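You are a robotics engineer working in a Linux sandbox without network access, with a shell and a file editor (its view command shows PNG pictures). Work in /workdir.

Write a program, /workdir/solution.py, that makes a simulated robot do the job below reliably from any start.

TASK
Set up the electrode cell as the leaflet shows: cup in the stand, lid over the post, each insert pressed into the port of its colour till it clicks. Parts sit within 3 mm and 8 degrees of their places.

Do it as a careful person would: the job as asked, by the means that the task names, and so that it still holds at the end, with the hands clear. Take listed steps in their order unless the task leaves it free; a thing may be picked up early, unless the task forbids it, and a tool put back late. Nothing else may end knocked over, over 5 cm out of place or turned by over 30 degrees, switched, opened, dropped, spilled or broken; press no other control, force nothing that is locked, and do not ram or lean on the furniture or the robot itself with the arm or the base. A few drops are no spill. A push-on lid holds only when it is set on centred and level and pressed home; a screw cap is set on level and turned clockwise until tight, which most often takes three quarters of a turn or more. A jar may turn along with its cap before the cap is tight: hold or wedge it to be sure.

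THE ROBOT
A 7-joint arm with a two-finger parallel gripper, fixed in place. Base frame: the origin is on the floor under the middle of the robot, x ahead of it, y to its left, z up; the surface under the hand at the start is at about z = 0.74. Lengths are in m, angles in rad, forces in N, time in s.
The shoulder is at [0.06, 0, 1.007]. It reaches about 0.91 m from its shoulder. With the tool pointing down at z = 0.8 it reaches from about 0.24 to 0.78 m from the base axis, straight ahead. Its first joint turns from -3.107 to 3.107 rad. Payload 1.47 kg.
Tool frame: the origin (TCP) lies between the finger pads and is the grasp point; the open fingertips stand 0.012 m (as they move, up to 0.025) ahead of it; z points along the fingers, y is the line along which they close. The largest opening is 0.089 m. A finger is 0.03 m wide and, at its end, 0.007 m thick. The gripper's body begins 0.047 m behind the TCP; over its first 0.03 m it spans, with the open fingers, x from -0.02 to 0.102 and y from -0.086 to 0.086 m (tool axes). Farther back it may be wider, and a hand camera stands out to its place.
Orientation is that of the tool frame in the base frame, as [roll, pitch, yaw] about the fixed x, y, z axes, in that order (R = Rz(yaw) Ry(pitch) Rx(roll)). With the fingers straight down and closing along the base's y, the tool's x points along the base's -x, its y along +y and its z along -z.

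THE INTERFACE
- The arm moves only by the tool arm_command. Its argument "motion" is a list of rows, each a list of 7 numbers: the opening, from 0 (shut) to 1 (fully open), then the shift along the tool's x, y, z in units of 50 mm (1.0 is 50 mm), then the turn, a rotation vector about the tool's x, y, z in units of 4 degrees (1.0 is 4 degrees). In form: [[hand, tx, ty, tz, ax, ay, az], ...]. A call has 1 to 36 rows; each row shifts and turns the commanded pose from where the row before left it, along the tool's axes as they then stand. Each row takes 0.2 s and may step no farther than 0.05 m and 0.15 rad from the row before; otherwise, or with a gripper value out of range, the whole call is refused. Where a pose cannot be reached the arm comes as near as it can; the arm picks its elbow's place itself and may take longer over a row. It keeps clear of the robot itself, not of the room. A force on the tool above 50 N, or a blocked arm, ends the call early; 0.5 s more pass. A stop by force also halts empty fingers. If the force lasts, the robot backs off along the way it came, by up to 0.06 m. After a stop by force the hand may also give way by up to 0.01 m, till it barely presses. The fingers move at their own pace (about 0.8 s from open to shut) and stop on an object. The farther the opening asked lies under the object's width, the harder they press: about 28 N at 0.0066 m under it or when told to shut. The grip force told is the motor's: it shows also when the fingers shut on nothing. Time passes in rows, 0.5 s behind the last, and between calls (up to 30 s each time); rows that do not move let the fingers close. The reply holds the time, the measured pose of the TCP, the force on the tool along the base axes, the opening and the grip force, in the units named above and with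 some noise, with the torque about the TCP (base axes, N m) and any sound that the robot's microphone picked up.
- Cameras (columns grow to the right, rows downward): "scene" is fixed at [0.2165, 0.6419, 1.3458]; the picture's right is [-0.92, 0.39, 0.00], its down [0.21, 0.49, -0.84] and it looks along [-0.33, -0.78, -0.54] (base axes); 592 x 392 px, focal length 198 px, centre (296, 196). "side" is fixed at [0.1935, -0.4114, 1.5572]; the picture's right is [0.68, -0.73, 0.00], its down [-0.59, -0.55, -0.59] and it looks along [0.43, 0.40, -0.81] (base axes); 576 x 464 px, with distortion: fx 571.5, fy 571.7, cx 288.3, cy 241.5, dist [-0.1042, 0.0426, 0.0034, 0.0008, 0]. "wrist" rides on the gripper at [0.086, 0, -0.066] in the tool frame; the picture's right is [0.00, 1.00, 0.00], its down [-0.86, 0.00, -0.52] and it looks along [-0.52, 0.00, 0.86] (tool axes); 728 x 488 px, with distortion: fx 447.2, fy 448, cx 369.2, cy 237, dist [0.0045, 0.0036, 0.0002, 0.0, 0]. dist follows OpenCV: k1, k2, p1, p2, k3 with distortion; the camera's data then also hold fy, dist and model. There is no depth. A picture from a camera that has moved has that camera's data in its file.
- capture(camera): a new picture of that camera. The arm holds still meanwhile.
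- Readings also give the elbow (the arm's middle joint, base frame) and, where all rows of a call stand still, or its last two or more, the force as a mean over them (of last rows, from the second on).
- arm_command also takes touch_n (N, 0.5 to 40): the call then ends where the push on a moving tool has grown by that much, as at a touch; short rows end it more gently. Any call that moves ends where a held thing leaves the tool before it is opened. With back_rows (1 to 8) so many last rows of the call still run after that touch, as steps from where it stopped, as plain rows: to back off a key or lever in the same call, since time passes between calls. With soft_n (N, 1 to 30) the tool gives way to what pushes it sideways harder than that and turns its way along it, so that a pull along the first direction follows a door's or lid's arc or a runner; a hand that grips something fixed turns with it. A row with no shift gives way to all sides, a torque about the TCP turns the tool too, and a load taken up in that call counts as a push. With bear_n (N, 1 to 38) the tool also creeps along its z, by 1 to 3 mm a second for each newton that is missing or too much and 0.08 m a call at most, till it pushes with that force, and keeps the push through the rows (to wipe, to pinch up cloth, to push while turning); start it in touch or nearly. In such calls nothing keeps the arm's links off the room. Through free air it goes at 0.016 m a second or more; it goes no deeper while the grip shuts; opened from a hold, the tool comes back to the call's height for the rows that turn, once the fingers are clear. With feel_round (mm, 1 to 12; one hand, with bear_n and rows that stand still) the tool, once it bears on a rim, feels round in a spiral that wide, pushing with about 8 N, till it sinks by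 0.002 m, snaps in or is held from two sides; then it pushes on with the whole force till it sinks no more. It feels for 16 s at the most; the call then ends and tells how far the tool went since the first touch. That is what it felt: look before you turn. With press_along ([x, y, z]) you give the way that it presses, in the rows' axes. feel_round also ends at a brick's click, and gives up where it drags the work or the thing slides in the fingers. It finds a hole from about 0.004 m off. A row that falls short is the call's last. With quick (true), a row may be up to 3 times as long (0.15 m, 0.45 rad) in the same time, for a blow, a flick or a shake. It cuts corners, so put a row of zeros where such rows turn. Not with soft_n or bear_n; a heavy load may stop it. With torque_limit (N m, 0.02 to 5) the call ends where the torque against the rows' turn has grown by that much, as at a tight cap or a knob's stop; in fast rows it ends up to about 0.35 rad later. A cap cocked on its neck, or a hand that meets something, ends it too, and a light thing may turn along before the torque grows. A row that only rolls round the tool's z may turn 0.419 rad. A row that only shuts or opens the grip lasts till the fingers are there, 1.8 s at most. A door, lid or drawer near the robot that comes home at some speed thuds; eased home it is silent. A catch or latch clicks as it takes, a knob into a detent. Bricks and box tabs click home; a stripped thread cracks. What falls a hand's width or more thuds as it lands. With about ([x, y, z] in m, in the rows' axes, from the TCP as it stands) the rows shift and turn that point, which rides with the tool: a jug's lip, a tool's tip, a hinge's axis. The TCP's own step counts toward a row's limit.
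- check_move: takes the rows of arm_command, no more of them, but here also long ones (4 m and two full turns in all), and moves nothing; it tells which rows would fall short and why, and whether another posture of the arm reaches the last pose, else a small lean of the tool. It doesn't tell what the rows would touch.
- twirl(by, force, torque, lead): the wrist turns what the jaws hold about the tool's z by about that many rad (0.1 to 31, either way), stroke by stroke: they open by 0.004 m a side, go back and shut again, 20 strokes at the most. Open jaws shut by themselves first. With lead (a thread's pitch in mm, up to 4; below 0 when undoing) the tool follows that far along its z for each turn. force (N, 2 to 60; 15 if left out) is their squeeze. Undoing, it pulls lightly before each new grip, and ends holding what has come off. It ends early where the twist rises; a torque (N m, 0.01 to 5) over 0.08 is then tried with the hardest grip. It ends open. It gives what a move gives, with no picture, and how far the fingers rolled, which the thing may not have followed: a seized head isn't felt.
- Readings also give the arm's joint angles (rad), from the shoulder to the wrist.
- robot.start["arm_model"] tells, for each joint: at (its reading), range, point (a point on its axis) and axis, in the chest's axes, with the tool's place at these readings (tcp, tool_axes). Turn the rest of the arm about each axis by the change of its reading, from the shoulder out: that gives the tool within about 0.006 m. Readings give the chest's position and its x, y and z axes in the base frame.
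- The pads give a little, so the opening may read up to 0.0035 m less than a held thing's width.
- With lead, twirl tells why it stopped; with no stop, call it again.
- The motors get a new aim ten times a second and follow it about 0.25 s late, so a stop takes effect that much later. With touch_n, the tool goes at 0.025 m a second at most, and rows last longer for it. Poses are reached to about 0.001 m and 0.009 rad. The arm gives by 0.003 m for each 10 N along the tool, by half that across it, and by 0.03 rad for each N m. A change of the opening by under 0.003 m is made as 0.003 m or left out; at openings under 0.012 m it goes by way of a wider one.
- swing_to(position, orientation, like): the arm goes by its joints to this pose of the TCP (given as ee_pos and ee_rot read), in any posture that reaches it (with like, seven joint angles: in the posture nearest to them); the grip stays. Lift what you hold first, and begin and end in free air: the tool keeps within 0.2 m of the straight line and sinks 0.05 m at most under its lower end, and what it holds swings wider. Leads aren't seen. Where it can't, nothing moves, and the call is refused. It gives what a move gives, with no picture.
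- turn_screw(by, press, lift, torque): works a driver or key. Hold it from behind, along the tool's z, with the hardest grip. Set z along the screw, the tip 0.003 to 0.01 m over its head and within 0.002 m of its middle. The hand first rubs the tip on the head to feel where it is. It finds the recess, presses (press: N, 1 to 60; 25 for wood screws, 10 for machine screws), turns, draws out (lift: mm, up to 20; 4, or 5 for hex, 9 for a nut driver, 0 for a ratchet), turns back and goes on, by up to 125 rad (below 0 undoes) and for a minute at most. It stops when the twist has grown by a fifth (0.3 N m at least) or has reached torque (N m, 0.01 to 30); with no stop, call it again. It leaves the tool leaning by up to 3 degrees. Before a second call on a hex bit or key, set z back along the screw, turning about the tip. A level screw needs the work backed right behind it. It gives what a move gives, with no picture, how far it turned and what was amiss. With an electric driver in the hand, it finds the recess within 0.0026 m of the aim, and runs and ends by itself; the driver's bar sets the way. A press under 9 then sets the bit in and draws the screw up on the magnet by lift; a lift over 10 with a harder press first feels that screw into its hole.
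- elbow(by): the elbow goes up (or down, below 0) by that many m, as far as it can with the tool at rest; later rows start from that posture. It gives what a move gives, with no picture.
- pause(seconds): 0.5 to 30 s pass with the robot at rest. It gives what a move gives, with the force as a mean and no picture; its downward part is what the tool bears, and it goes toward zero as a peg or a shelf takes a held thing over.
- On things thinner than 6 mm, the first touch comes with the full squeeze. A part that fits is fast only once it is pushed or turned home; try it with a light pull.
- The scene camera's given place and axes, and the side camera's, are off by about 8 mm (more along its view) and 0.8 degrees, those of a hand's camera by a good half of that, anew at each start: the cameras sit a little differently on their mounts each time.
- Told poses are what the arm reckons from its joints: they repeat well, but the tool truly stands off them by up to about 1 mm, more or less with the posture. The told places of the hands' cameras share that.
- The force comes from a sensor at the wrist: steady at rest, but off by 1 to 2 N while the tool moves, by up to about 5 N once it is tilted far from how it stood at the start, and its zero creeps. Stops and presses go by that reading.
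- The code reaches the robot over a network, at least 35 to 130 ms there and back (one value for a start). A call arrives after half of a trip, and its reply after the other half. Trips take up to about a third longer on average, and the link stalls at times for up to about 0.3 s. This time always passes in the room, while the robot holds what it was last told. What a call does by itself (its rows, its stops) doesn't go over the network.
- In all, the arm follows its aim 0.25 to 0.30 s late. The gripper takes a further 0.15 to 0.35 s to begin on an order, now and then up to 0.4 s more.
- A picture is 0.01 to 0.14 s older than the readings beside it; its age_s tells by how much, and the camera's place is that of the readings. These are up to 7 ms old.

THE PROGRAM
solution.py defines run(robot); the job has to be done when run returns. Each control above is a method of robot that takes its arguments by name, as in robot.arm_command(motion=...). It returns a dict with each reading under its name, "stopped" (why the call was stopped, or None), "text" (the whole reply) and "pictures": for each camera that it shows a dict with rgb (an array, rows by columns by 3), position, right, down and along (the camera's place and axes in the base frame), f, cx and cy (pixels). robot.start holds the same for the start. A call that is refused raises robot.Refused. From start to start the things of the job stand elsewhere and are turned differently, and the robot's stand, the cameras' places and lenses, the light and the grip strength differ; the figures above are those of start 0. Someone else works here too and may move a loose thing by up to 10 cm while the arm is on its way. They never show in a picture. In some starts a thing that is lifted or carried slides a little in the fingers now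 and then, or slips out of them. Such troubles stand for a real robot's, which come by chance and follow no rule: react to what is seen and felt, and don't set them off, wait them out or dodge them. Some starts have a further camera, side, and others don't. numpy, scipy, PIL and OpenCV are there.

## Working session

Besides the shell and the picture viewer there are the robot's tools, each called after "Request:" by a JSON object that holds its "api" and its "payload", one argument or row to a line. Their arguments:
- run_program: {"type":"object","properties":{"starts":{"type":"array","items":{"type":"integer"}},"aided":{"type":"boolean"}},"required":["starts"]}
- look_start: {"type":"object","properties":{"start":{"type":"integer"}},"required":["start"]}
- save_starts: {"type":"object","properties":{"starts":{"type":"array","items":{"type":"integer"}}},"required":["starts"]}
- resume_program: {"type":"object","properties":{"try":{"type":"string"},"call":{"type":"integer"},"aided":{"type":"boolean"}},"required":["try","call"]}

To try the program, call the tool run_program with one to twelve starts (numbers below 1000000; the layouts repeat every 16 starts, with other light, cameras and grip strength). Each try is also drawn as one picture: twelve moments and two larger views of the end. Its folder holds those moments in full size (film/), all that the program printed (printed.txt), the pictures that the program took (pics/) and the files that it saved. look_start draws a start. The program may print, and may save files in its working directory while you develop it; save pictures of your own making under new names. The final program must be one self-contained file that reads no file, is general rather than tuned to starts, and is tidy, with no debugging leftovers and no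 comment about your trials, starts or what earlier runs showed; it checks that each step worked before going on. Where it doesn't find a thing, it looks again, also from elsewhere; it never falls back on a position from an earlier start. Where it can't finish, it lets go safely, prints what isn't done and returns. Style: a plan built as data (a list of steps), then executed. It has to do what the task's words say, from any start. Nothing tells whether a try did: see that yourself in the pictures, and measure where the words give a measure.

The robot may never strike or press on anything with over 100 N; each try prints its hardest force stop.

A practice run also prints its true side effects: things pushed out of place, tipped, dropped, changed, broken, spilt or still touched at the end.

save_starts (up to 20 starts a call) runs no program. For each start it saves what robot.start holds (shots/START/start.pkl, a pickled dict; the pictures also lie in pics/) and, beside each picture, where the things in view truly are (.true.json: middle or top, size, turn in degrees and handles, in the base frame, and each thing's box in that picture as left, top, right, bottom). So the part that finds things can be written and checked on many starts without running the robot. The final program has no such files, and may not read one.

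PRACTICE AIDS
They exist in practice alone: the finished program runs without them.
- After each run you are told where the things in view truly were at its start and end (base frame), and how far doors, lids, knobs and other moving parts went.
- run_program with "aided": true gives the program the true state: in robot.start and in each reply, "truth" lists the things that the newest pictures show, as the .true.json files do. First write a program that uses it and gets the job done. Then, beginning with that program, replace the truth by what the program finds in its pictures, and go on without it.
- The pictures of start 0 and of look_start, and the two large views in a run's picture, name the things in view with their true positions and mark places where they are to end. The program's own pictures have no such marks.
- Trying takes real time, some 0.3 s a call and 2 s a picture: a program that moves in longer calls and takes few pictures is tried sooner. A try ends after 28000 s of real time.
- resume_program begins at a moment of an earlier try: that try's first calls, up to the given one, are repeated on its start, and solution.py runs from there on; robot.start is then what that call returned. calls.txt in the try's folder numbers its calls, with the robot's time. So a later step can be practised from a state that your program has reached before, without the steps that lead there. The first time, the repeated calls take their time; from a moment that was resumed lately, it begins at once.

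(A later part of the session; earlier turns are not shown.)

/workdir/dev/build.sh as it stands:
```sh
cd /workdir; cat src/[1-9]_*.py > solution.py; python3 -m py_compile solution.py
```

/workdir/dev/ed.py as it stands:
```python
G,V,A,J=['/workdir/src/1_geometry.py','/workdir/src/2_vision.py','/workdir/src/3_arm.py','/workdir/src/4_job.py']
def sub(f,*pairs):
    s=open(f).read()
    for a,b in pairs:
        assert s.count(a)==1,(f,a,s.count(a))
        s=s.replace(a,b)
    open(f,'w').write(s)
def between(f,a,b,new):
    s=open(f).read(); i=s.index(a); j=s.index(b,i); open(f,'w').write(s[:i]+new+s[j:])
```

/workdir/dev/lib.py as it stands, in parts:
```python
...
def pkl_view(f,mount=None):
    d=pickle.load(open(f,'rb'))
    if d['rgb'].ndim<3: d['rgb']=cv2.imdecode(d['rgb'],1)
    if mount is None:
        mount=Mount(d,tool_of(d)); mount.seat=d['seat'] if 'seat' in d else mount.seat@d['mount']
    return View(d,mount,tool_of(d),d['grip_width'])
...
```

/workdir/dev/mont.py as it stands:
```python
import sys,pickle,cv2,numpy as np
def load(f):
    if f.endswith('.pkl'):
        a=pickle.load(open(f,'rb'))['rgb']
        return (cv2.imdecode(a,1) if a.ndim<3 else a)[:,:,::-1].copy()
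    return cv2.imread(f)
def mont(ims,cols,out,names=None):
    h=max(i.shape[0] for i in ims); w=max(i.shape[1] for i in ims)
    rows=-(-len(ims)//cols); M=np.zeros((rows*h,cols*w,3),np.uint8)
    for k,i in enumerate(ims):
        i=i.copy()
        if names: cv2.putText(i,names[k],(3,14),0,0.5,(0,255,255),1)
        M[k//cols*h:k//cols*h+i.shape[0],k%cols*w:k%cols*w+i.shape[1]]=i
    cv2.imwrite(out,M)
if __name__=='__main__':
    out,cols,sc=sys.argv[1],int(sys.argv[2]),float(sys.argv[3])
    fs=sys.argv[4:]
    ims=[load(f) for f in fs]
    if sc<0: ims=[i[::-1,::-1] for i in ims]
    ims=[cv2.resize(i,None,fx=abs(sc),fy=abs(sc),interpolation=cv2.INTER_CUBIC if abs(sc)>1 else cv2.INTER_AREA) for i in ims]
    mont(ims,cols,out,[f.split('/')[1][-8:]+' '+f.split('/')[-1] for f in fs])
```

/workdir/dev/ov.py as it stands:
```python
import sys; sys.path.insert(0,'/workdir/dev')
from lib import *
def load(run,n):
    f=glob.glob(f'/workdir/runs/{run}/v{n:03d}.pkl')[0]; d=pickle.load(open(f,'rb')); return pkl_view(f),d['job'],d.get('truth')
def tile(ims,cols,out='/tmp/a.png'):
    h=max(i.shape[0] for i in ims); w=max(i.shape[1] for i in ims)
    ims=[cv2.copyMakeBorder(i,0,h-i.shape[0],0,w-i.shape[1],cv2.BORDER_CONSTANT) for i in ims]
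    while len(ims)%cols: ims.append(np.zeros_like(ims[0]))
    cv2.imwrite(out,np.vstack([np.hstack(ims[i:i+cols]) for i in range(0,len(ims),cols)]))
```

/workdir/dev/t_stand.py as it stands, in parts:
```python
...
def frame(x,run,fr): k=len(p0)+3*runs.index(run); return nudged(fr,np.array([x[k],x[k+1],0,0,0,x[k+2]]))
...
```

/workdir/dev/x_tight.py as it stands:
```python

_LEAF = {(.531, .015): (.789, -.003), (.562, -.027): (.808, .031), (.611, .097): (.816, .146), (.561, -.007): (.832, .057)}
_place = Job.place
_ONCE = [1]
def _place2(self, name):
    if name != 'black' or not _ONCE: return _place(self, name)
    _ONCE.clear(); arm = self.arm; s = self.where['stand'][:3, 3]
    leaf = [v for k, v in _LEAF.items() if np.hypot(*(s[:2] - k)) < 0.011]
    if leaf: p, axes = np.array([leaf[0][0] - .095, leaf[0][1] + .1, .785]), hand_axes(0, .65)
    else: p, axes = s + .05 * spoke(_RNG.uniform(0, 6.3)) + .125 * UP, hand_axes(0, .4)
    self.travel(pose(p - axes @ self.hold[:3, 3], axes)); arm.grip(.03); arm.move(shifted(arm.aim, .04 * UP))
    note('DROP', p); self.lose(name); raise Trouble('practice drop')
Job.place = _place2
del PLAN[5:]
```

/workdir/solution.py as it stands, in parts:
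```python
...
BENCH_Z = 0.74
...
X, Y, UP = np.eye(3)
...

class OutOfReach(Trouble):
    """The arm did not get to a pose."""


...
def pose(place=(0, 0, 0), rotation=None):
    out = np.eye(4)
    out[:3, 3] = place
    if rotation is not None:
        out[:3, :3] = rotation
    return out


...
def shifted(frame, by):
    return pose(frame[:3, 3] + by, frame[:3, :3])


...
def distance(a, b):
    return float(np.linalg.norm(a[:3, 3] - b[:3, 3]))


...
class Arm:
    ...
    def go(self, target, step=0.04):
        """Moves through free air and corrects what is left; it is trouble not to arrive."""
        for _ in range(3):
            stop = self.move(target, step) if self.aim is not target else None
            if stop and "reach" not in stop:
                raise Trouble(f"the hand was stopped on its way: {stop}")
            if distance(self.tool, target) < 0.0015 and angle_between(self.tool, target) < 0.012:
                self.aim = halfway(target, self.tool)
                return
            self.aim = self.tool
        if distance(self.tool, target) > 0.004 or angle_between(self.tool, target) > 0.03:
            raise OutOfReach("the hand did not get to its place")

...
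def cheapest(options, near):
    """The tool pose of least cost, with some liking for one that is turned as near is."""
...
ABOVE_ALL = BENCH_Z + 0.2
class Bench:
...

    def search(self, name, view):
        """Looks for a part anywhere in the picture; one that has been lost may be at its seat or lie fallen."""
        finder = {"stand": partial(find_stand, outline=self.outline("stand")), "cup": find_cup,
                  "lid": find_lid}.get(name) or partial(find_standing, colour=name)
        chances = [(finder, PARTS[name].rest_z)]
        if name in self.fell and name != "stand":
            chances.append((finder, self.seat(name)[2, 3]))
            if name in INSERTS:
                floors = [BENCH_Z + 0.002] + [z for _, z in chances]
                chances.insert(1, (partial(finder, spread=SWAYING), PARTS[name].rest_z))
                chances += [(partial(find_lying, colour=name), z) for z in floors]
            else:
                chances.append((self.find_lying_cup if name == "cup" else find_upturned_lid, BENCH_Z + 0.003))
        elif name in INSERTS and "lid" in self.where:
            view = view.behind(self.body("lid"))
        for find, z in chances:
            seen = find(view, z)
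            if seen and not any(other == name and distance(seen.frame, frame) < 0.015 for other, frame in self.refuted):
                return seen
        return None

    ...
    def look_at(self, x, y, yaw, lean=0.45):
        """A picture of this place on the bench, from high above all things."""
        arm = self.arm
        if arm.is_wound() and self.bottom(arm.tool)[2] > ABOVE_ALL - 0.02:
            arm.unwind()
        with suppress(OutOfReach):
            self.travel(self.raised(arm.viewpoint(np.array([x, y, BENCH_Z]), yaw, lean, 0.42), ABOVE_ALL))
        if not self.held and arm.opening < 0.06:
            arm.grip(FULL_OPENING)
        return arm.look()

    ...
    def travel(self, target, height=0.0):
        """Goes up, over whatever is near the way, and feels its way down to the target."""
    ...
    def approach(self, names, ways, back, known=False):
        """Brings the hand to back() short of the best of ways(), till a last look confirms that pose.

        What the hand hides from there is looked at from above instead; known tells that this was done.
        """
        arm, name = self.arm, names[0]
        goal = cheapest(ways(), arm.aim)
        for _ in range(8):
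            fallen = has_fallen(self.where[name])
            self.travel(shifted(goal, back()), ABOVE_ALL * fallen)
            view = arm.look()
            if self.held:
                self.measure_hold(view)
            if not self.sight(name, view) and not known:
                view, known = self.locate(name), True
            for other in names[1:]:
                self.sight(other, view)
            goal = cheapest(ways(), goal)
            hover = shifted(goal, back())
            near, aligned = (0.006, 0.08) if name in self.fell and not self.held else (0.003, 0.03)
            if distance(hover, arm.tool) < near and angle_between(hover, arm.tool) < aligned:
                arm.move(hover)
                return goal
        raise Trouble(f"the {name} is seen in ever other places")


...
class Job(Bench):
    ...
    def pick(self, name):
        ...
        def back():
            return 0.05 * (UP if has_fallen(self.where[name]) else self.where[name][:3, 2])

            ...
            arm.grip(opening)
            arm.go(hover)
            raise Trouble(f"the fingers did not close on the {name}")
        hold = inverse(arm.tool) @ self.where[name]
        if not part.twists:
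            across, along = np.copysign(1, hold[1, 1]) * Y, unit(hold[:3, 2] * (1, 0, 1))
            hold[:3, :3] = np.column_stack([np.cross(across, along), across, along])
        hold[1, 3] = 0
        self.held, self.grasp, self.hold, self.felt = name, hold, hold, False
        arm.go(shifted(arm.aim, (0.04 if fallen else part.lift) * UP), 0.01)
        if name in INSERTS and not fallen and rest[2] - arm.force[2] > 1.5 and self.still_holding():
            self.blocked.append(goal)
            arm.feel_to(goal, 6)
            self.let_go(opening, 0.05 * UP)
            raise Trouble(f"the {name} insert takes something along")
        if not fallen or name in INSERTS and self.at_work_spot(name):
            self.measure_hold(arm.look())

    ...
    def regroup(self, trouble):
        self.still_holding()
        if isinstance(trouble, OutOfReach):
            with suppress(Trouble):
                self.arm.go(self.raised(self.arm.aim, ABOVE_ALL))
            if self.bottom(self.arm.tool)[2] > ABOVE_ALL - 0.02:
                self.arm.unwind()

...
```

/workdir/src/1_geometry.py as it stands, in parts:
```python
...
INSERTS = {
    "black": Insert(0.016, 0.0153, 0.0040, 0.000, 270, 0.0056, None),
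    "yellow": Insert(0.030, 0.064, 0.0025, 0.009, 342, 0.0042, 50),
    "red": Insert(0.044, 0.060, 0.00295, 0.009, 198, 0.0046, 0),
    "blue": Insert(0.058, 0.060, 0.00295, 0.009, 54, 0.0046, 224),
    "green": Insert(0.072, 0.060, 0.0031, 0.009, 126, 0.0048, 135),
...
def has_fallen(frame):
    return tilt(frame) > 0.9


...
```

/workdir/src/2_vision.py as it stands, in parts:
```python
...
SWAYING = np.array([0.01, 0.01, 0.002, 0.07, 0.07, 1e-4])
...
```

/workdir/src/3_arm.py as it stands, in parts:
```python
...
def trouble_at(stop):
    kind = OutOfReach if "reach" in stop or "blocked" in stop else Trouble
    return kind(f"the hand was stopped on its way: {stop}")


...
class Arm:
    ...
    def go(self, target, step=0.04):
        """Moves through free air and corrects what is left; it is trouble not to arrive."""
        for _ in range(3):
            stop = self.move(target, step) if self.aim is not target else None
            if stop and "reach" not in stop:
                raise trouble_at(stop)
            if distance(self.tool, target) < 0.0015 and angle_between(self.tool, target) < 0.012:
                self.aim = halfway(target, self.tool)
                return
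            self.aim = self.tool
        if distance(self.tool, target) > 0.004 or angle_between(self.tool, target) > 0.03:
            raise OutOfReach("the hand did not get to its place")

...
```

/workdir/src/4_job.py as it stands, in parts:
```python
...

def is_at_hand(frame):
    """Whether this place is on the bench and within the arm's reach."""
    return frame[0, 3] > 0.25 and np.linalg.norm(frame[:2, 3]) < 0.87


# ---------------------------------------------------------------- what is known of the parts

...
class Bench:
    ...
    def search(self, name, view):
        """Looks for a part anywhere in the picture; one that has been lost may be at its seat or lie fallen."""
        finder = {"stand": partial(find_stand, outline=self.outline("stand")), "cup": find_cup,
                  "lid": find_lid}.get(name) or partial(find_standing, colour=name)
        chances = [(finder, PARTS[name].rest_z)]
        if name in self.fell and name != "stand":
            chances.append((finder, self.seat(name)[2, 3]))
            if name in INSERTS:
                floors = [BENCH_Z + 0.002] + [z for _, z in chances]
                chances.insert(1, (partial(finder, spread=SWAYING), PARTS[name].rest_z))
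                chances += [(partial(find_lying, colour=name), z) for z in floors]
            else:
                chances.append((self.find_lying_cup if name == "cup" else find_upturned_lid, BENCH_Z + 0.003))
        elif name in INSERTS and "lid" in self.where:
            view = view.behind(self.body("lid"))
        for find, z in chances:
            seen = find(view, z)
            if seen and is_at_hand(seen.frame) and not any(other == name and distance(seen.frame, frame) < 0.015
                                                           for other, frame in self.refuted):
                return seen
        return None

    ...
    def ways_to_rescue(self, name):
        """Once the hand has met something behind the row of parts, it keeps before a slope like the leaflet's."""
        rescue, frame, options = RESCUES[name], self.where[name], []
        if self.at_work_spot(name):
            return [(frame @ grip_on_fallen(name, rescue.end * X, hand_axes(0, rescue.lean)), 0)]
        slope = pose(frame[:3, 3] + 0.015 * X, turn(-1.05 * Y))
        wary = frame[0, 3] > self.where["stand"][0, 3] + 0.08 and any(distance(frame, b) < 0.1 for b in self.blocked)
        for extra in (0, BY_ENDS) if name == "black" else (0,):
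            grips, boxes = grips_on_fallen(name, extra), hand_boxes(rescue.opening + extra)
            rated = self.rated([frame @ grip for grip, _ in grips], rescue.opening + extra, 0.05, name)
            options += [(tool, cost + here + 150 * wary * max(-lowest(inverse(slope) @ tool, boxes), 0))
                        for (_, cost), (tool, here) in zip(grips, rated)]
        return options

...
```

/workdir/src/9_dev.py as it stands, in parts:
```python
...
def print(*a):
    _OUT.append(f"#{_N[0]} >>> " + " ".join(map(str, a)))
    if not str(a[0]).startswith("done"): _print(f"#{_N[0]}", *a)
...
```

View /tmp/a.png

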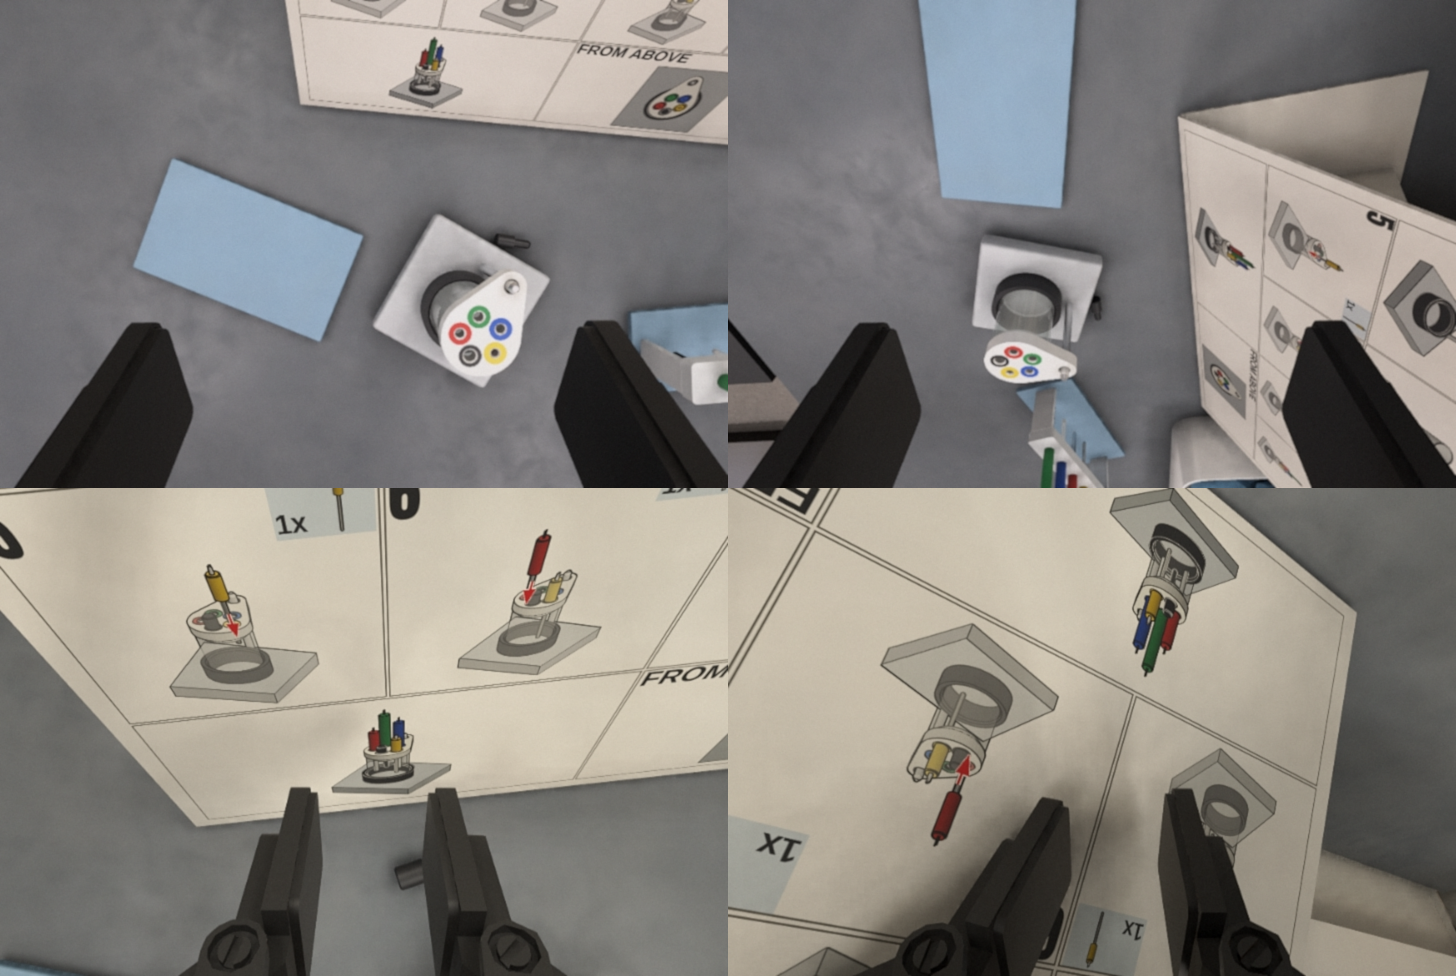

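```bash
cd /workdir && cat dev/jv.py | head -40; cat dev/lib.py | head -40; nproc; python3 - <<'E'
import pickle,json,glob
d=pickle.load(open('runs/027_start317/v103.pkl','rb'))
print(d['truth'] if not isinstance(d['truth'],list) else [ {k:(v if k!='box' else 0) for k,v in t.items()} for t in d['truth']][:4])
f=sorted(glob.glob('shots/0/pics/*scene*.true.json'))
print(f); print(open(f[0]).read()[:2500])
E
```

```text
from ov import *
def jview(f,op=0.03):
    d=json.load(open(f+'.json')); d['rgb']=cv2.imread(f+'.png')[:,:,::-1]
    cam=pose(d['position'],np.column_stack([d[k] for k in ('right','down','along')]))
    seat=pose([.086,0,-.066],np.column_stack([[0,1,0],[-.855,0,-.519],[-.519,0,.855]]))
    tool=cam@inverse(seat); m=Mount(d,tool); return View(d,m,tool,op)
import sys,pickle,json,time,glob,os
sys.path.insert(0,'/workdir/dev')
from mont import mont
for _f in sorted(glob.glob('/workdir/src/[1-8]_*.py')): exec(compile(open(_f).read(),_f,'exec'))
def tool_of(r): return pose(r['ee_pos'],Rotation.from_euler('xyz',r['ee_rot']).as_matrix())
def start_view(s,mount=None):
    d=pickle.load(open(f'/workdir/shots/{s}/start.pkl','rb'))
    T={}
    for c in ['scene','side','wrist']:
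        f=f'/workdir/shots/{s}/pics/000_{c}.true.json'
        if os.path.exists(f):
            for t in json.load(open(f))['things']: T[t['name']]=t
    return View(d['pictures']['wrist'],mount or Mount(d['pictures']['wrist'],tool_of(d)),tool_of(d),d['grip_width']),T
def note(*a): pass
def _change(a,b): return ()
def pkl_view(f,mount=None):
    d=pickle.load(open(f,'rb'))
    if d['rgb'].ndim<3: d['rgb']=cv2.imdecode(d['rgb'],1)
    if mount is None:
        mount=Mount(d,tool_of(d)); mount.seat=d['seat'] if 'seat' in d else mount.seat@d['mount']
    return View(d,mount,tool_of(d),d['grip_width'])
def draw(view,items,S=1,crop=None,mask=True):
    im=np.clip(view.image[:,:,::-1],0,255).astype(np.uint8)
    if mask:
        cs,_=cv2.findContours(view.clear,cv2.RETR_LIST,cv2.CHAIN_APPROX_NONE)
    lo=np.zeros(2,int); pts=[]
    for outline,frame in items:
        p,q,n,ok=find_edges(view,outline,frame,2); uv=view.project(carry(frame,p))
        pts.append((uv,ok&(np.abs(((uv-q)*n).sum(1))<0.9)))
    if crop is True:
        a=np.vstack([u for u,_ in pts]); lo=np.maximum(a.min(0).astype(int)-25,0); hi=a.max(0).astype(int)+25; im=im[lo[1]:hi[1],lo[0]:hi[0]]
    elif crop is not None:
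        lo=np.array(crop[:2]); im=im[crop[1]:crop[3],crop[0]:crop[2]]
    im=cv2.resize(im,None,fx=S,fy=S,interpolation=cv2.INTER_CUBIC)
    if mask: cv2.polylines(im,[((c-lo+.5)*S).astype(np.int32) for c in cs],True,(255,255,0),1)
    for uv,ok in pts:
        for p,o in zip((uv-lo+.5)*S-.5,ok): cv2.circle(im,tuple(np.round(p).astype(int)),1,(0,255,0) if o else (255,0,255),-1)
    return im
2
[{'name': 'cell stand', 'centre': [0.531, 0.015, 0.797], 'size': [0.12, 0.12, 0.114], 'yaw': -108.0, 'tilt': 0, 'foot_top_z': [0.74, 0.854]}, {'name': 'glass cell cup', 'centre': [0.526, 0.016, 0.797], 'size': [0.055, 0.055, 0.07], 'yaw': 117.0, 'tilt': 0, 'foot_top_z': [0.762, 0.832]}, {'name': 'cell lid', 'centre': [0.537, 0.012, 0.834], 'size': [0.058, 0.083, 0.019], 'yaw': -106.0, 'tilt': 0, 'foot_top_z': [0.825, 0.844]}, {'name': 'port stopper', 'centre': [0.655, 0.068, 0.747], 'size': [0.013, 0.013, 0.032], 'yaw': 19.0, 'tilt': 90, 'foot_top_z': [0.737, 0.756]}]
['shots/0/pics/000_scene.true.json']
{"time_s": 0.0, "things": [{"name": "cell stand", "centre": [0.562, -0.027, 0.797], "size": [0.12, 0.12, 0.114], "yaw": 176.0, "tilt": 0, "foot_top_z": [0.74, 0.854], "box": [105, 234, 156, 282]}, {"name": "glass cell cup", "centre": [0.573, 0.269, 0.783], "size": [0.055, 0.055, 0.07], "yaw": 103.0, "tilt": 0, "foot_top_z": [0.748, 0.818], "box": [65, 330, 112, 369]}, {"name": "cell lid", "centre": [0.598, 0.128, 0.757], "size": [0.058, 0.083, 0.019], "yaw": -105.0, "tilt": 0, "foot_top_z": [0.748, 0.767], "box": [86, 293, 122, 315]}, {"name": "port stopper", "centre": [0.583, -0.34, 0.816], "size": [0.013, 0.013, 0.032], "yaw": -98.0, "tilt": 0, "foot_top_z": [0.8, 0.832]}, {"name": "gas inlet tube", "centre": [0.588, -0.304, 0.803], "size": [0.013, 0.013, 0.103], "yaw": -98.0, "tilt":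 0, "foot_top_z": [0.752, 0.855], "box": [131, 201, 142, 219]}, {"name": "counter electrode", "centre": [0.593, -0.269, 0.812], "size": [0.013, 0.013, 0.113], "yaw": -98.0, "tilt": 0, "foot_top_z": [0.756, 0.869], "box": [126, 204, 138, 224]}, {"name": "reference electrode", "centre": [0.598, -0.233, 0.819], "size": [0.013, 0.013, 0.127], "yaw": -98.0, "tilt": 0, "foot_top_z": [0.756, 0.883], "box": [120, 205, 135, 229]}, {"name": "working electrode", "centre": [0.602, -0.197, 0.827], "size": [0.013, 0.013, 0.141], "yaw": -98.0, "tilt": 0, "foot_top_z": [0.756, 0.897], "box": [115, 207, 132, 234]}, {"name": "cell parts board", "centre": [0.61, 0.218, 0.744], "size": [0.19, 0.11, 0.008], "yaw": -79.0, "tilt": 0, "foot_top_z": [0.74, 0.748], "box": [48, 307, 118, 392]}, {"name": "cell leaflet", "centre": [0.808, 0.031, 0.873], "size": [0.42, 0.193, 0.265], "yaw": -90.0, "tilt": 0, "foot_top_z": [0.74, 1.005], "box": [0, 204, 98, 382]}, {"name": "electrode holder", "centre": [0.593, -0.269, 0.778], "size": [0.21, 0.08, 0.076], "yaw": -98.0, "tilt": 0, "foot_top_z": [0.74, 0.816], "box": [117, 200, 156, 244]}]}
```

```bash
cd /workdir && cat > dev/t_false.py <<'E'
from lib import *
import re, multiprocessing as mp
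NAME={'black':'port stopper','yellow':'gas inlet tube','red':'counter electrode','blue':'reference electrode','green':'working electrode'}
def one(f):
    d=pickle.load(open(f,'rb')); view=pkl_view(f); T={t['name']:t for t in d['truth'] or []}
    out=[]
    for name in INSERTS:
        ch=[('stand',partial(find_standing,colour=name),.8155),('sway',partial(find_standing,colour=name,spread=SWAYING),.8155),('seat',partial(find_standing,colour=name),.844)]
        ch+=[(f'lie{z}',partial(find_lying,colour=name),z) for z in (.742,.8155,.844)]
        for kind,find,z in ch:
            s=find(view,z)
            if s and is_at_hand(s.frame):
                t=T.get(NAME[name]); 
                ok=t is not None and np.linalg.norm((np.array(t['centre'])-s.frame[:3,3])[:2])<.03 and (t['tilt']>45)==has_fallen(s.frame)
                if not ok: out.append((f[14:],name,kind,np.round(s.frame[:3,3]*1000).astype(int).tolist(),round(s.support,2),s.count, t and (t['centre'],t['tilt'])))
    return out
fs=[]
for r in sorted(glob.glob('/workdir/runs/02[67]_start*')):
    if not os.path.exists(r+'/notes.txt'): continue
    m=re.search(r'#(\d+) DROP',open(r+'/notes.txt').read())
    if m: fs+=[f for f in sorted(glob.glob(r+'/v*.pkl')) if int(f[-7:-4])>int(m.group(1))][:9]
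print(len(fs))
with mp.Pool(2) as p:
    for o in p.imap(one,fs):
        for x in o: print(*x)
E
cd dev && time OMP_NUM_THREADS=1 python3 t_false.py > /tmp/false.txt 2>&1; head -1 /tmp/false.txt; awk 'NR>1{print $2,$3}' /tmp/false.txt | sort | uniq -c; grep ' lie' /tmp/false.txt | cut -c1-150 | head -40
```

```text
117
      1 black lie0.8155
      4 black seat
      8 black stand
     10 black sway
      1 blue lie0.742
      1 blue lie0.844
      2 red lie0.742
      1 red lie0.844
      1 yellow lie0.742
      2 yellow lie0.8155
      3 yellow lie0.844
      1 yellow sway
026_start304/v149.pkl blue lie0.742 [610, -328, 749] 0.81 72 ([0.597, -0.233, 0.819], 0)
026_start310/v150.pkl yellow lie0.844 [654, -192, 839] 0.8 84 ([0.656, -0.196, 0.803], 0)
026_start315/v141.pkl black lie0.8155 [843, -178, 825] 0.88 94 ([0.631, 0.111, 0.868], 1)
026_start315/v141.pkl red lie0.742 [610, -388, 744] 0.82 84 ([0.6, -0.141, 0.812], 0)
026_start315/v148.pkl yellow lie0.742 [607, -405, 747] 0.8 85 ([0.599, -0.177, 0.803], 0)
026_start315/v148.pkl red lie0.742 [608, -391, 744] 0.82 84 ([0.6, -0.141, 0.812], 0)
027_start302/v117.pkl yellow lie0.8155 [710, -250, 820] 0.87 85 ([0.708, -0.224, 0.803], 0)
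027_start302/v117.pkl yellow lie0.844 [708, -204, 847] 0.88 85 ([0.708, -0.224, 0.803], 0)
027_start302/v117.pkl red lie0.844 [718, -186, 847] 0.81 83 ([0.718, -0.189, 0.812], 0)
027_start302/v117.pkl blue lie0.844 [725, -119, 857] 0.83 84 ([0.727, -0.155, 0.819], 0)
027_start311/v115.pkl yellow lie0.8155 [612, -142, 817] 1.0 65 ([0.621, -0.117, 0.803], 0)
027_start311/v173.pkl yellow lie0.844 [632, -456, 846] 0.9 84 ([0.625, -0.119, 0.803], 0)
real	1m15.312s
user	2m26.872s
sys	0m0.649s
```

```bash
cd /workdir && grep -v ' lie' /tmp/false.txt | cut -c1-150; python3 - <<'E'
import json,glob
for s in range(16):
    T={}
    for f in glob.glob(f'shots/{s}/pics/*.true.json'):
        for t in json.load(open(f))['things']: T[t['name']]=t
    g=lambda n:(T[n]['centre'][:2],T[n]['yaw']) if n in T else None
    print(s,g('cell leaflet'),g('cell stand')[0],g('electrode holder'),g('cell parts board'))
E
```

```text
117
026_start304/v145.pkl black seat [575, -635, 844] 0.84 76 ([0.562, -0.007, 0.868], 1)
026_start304/v152.pkl black seat [576, -635, 844] 0.84 76 ([0.563, -0.007, 0.868], 1)
026_start305/v109.pkl black sway [734, 244, 813] 0.81 73 ([0.625, 0.241, 0.751], 110)
026_start306/v120.pkl black stand [564, 124, 815] 0.76 74 ([0.511, 0.096, 0.769], 90)
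026_start310/v104.pkl black stand [668, 240, 815] 0.77 47 ([0.634, 0.239, 0.755], 90)
026_start310/v142.pkl black stand [734, -319, 815] 0.76 76 ([0.606, 0.114, 0.868], 2)
026_start310/v147.pkl black sway [605, 112, 815] 0.8 75 ([0.563, 0.093, 1.046], 66)
026_start313/v121.pkl black sway [580, 23, 817] 0.78 74 ([0.512, -0.033, 0.747], 90)
026_start313/v165.pkl black seat [594, -627, 843] 0.83 76 ([0.582, 0.018, 0.867], 2)
026_start315/v145.pkl black sway [629, 109, 816] 0.77 74 ([0.585, 0.087, 1.036], 66)
027_start301/v129.pkl black stand [837, -11, 816] 0.9 30 ([0.594, -0.022, 0.747], 90)
027_start302/v106.pkl black sway [670, 52, 818] 0.81 75 ([0.709, 0.082, 0.769], 90)
027_start302/v117.pkl black stand [326, 3, 816] 0.88 34 ([0.709, 0.082, 0.769], 90)
027_start302/v117.pkl black sway [326, 4, 816] 0.88 34 ([0.709, 0.082, 0.769], 90)
027_start306/v105.pkl yellow sway [570, 134, 816] 0.81 42 ([0.559, -0.149, 0.803], 0)
027_start306/v138.pkl black stand [443, 627, 815] 0.86 76 ([0.563, 0.121, 0.868], 2)
027_start306/v138.pkl black sway [441, 634, 813] 0.89 76 ([0.563, 0.121, 0.868], 2)
027_start311/v106.pkl black stand [697, 163, 816] 0.78 73 ([0.581, 0.087, 0.747], 90)
027_start311/v106.pkl black sway [697, 163, 820] 0.77 74 ([0.581, 0.087, 0.747], 90)
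027_start317/v103.pkl black stand [823, 84, 816] 0.93 46 ([0.655, 0.068, 0.747], 90)
027_start317/v103.pkl black sway [824, 84, 815] 0.98 45 ([0.655, 0.068, 0.747], 90)
027_start317/v158.pkl black sway [511, 22, 815] 0.78 74 ([0.472, 0.012, 1.033], 66)
027_start317/v161.pkl black seat [561, -618, 844] 0.79 76 ([0.511, 0.021, 0.868], 0)
0 ([0.808, 0.031], -90.0) [0.562, -0.027] ([0.593, -0.269], -98.0) ([0.61, 0.218], -79.0)
1 None [0.611, 0.097] ([0.587, -0.162], -96.0) None
2 ([0.817, 0.213], -97.0) [0.561, 0.141] ([0.55, -0.115], -75.0) ([0.56, 0.359], -88.0)
3 None [0.707, -0.06] None ([0.659, 0.17], -96.0)
4 None [0.719, 0.06] ([0.634, -0.205], -102.0) None
5 None [0.68, -0.026] None None
6 None [0.616, 0.096] ([0.661, -0.161], -98.0) ([0.612, 0.291], -93.0)
7 None [0.676, 0.168] None ([0.601, 0.385], -96.0)
8 None [0.561, -0.007] None ([0.61, 0.21], -90.0)
9 None [0.604, 0.017] None ([0.631, 0.293], -95.0)
10 None [0.668, 0.139] ([0.625, -0.062], -85.0) None
11 ([0.85, 0.119], -95.0) [0.641, 0.092] ([0.6, -0.141], -92.0) ([0.608, 0.332], -87.0)
12 None [0.739, 0.089] ([0.693, -0.106], -82.0) None
13 None [0.531, 0.015] ([0.545, -0.258], -73.0) None
14 None [0.691, 0.036] None None
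15 None [0.651, 0.041] None None
```

```bash
cd /workdir && cat > /tmp/f.py <<'E'
import pickle,glob,numpy as np
rows=[]
for f in sorted(glob.glob('runs/*/log.pkl')):
    try: L=pickle.load(open(f,'rb'))
    except Exception as e: continue
    for i,(n,kw,r) in enumerate(L):
        if n=='arm_command' and len(kw)==1 and not r.get('stopped'):
            m=np.array(kw['motion']); d=np.linalg.norm(m[:,1:4].sum(0))*.05
            if d>.004: rows.append((float(np.linalg.norm(r.get('mean force',r['force']))),f[5:-8],i+1,round(d,3)))
rows.sort(reverse=True); print(len(rows)); a=np.array([r[0] for r in rows]); print([(t,int((a>t).sum())) for t in (2,3,4,5,6,8,10,15)])
for r in rows[:45]: print(round(r[0],1),*r[1:],end=' | ')
E
python3 /tmp/f.py
cat > dev/t_false2.py <<'E'
from lib import *
import re, multiprocessing as mp
def one(f):
    d=pickle.load(open(f,'rb')); view=pkl_view(f); T={t['name']:t for t in d['truth'] or []}
    out=[]
    for name,kind,find,z in [('cell lid','board',find_lid,.767),('cell lid','seat',find_lid,.844),('cell lid','up',find_upturned_lid,.743),('glass cell cup','board',find_cup,.818),('glass cell cup','seat',find_cup,.832)]:
            s=find(view,z)
            if s and is_at_hand(s.frame):
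                t=T.get(name)
                ok=t is not None and np.linalg.norm((np.array(t['centre'])-s.frame[:3,3])[:2])<.03 
                if not ok: out.append((f[14:],name[-3:],kind,np.round(s.frame[:3,3]*1000).astype(int).tolist(),round(s.support,2),s.count, t and (t['centre'],t['tilt'])))
    return out
fs=[]
for r in sorted(glob.glob('/workdir/runs/02[67]_start*')):
    if not os.path.exists(r+'/notes.txt'): continue
    m=re.search(r'#(\d+) DROP',open(r+'/notes.txt').read())
    if m: fs+=[f for f in sorted(glob.glob(r+'/v*.pkl')) if int(f[-7:-4])>int(m.group(1))][:9]
print(len(fs))
with mp.Pool(2) as p:
    for o in p.imap(one,fs):
        for x in o: print(*x)
E
cd dev && time OMP_NUM_THREADS=1 python3 t_false2.py 2>&1 | cut -c1-150 | head -30
```

```text
7921
[(2, 209), (3, 52), (4, 34), (5, 21), (6, 18), (8, 13), (10, 12), (15, 12)]
47.9 027_start301 134 0.013 | 44.6 027_start301 149 0.005 | 42.7 027_start301 153 0.005 | 40.5 027_start301 145 0.005 | 38.6 027_start301 157 0.004 | 34.6 027_start301 141 0.004 | 27.7 027_start301 148 0.006 | 27.7 027_start301 156 0.005 | 27.2 027_start301 152 0.005 | 25.4 027_start301 144 0.005 | 22.8 027_start301 133 0.03 | 22.6 027_start301 140 0.013 | 8.0 027_start317 113 0.394 | 7.8 006_start0 237 0.006 | 6.7 006_start0 136 0.01 | 6.3 006_start0 101 0.009 | 6.3 006_start0 170 0.006 | 6.1 027_start306 188 0.006 | 5.5 006_start0 204 0.005 | 5.5 016_start82 173 0.021 | 5.1 016_start82 179 0.06 | 4.7 016_start82 180 0.161 | 4.7 026_start305 181 0.005 | 4.5 027_start306 136 0.245 | 4.4 027_start306 139 0.107 | 4.4 027_start306 143 0.07 | 4.4 027_start306 193 0.093 | 4.4 026_start305 164 0.2 | 4.3 027_start306 191 0.012 | 4.2 027_start306 190 0.05 | 4.1 026_start305 171 0.064 | 4.1 009_start17 21 0.058 | 4.0 020_start118 241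 0.005 | 4.0 026_start305 183 0.05 | 4.0 008_start7 91 0.006 | 3.9 026_start305 167 0.112 | 3.8 026_start305 185 0.092 | 3.7 016_start81 30 0.101 | 3.6 020_start124 114 0.006 | 3.6 015_start76 122 0.06 | 3.5 015_start76 115 0.023 | 3.4 027_start317 105 0.141 | 3.3 014_start58 169 0.005 | 3.2 026_start310 158 0.004 | 3.2 020_start118 158 0.006 | 117
026_start301/v181.pkl lid seat [528, 17, 844] 0.98 346 None
026_start301/v184.pkl lid seat [528, 17, 844] 0.95 330 None
real	1m36.925s
user	3m5.786s
sys	0m2.353s
```

```bash
cd /workdir && rm -rf old/src_027 && cp -r src old/src_027 && python3 - <<'E'
import sys; sys.path.insert(0,'/workdir/dev')
from ed import *
sub(G,('class OutOfReach(Trouble):\n    """The arm did not get to a pose."""','class Blocked(Trouble):\n    """The arm did not get to a pose: it is out of reach, or something is in the way."""'))
sub(A,('''    kind = OutOfReach if "reach" in stop or "blocked" in stop else Trouble
''','''    kind = Trouble if "left the tool" in stop else Blocked
'''),
('''                raise trouble_at(stop)
            if distance(self.tool, target) < 0.0015''','''                raise trouble_at(stop)
            if np.linalg.norm(self.force) > 12:
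                raise Blocked("the hand has met something")
            if distance(self.tool, target) < 0.0015'''),
('raise OutOfReach("the hand did not get','raise Blocked("the hand did not get'))
sub(J,('with suppress(OutOfReach):','with suppress(Blocked):'),('isinstance(trouble, OutOfReach)','isinstance(trouble, Blocked)'),
('''def is_at_hand(frame):
    """Whether this place is on the bench and within the arm's reach."""
    return frame[0, 3] > 0.25 and np.linalg.norm(frame[:2, 3]) < 0.87


''',''),
('''    def search(self, name, view):
''','''    def is_likely(self, name, frame):
        """Whether a part can be there. Print is easily taken for an insert: that needs a bench, rack or lid under it."""
        place = frame[:3, 3]
        if any(other == name and distance(frame, tried) < 0.015 for other, tried in self.refuted):
            return False
        if name not in INSERTS or place[2] < BENCH_Z + 0.05 or not len(self.rack):
            return place[0] > 0.25 and np.linalg.norm(place[:2]) < 0.87
        on_lid = distance(frame, self.where["lid"]) < 0.05 and place[2] > self.where["lid"][2, 3] - 0.01
        return on_lid or np.linalg.norm(self.rack - place, axis=1).min() < (0.03 if name in self.fell else 0.13)

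    def search(self, name, view):
'''),
('''            if seen and is_at_hand(seen.frame) and not any(other == name and distance(seen.frame, frame) < 0.015
                                                           for other, frame in self.refuted):
''','''            if seen and self.is_likely(name, seen.frame):
'''),
('''        goal = cheapest(ways(), arm.aim)
        for _ in range(8):
            fallen = has_fallen(self.where[name])
            self.travel(shifted(goal, back()), ABOVE_ALL * fallen)
''','''        goal, astray = cheapest(ways(), arm.aim), name in self.fell and name not in self.seated and not self.held
        for _ in range(8):
            self.travel(shifted(goal, back()), ABOVE_ALL * astray)
'''),
('if name in self.fell and not self.held else (0.003, 0.03)','if astray else (0.003, 0.03)'),
('''        """Once the hand has met something behind the row of parts, it keeps before a slope like the leaflet's."""
''','''        """Behind the row of parts the leaflet may be near: there the hand keeps before a slope like it."""
'''),
('''        wary = frame[0, 3] > self.where["stand"][0, 3] + 0.08 and any(distance(frame, b) < 0.1 for b in self.blocked)
''','''        wary = frame[0, 3] > self.where["stand"][0, 3] + 0.1
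'''),
('''        self.held, self.grasp, self.hold, self.felt = name, hold, hold, False
''','''        self.held, self.grasp, self.hold, self.felt = name, hold, hold, False
        if name in INSERTS and name not in self.fell:
            self.rack = np.vstack([self.rack, self.where[name][:3, 3] - 0.01 * UP])
'''))
E
python3 dev/clean.py; grep -n "OutOfReach\|is_at_hand" -r src dev/x_*.py; cp old/solution_021.py solution.py
```

```text
long 1079 121 """Whether a part can be there. Print is easily taken for an insert: t
unused ['run']
unused local cup_outline {'_eye'}
undefined []
1625 lines
```

```bash
cd /workdir && python3 - <<'E'
import sys; sys.path.insert(0,'/workdir/dev')
from ed import *
sub(J,('"""Whether a part can be there. Print is easily taken for an insert: that needs a bench, rack or lid under it."""',
 '"""Whether a part can be there: unlike a drawn one, an insert has the bench, the rack or the lid under it."""'))
E
python3 dev/clean.py; sh dev/build.sh; cat dev/x_tight.py >> solution.py
```

```text
unused ['run']
unused local cup_outline {'_eye'}
undefined []
1625 lines
```

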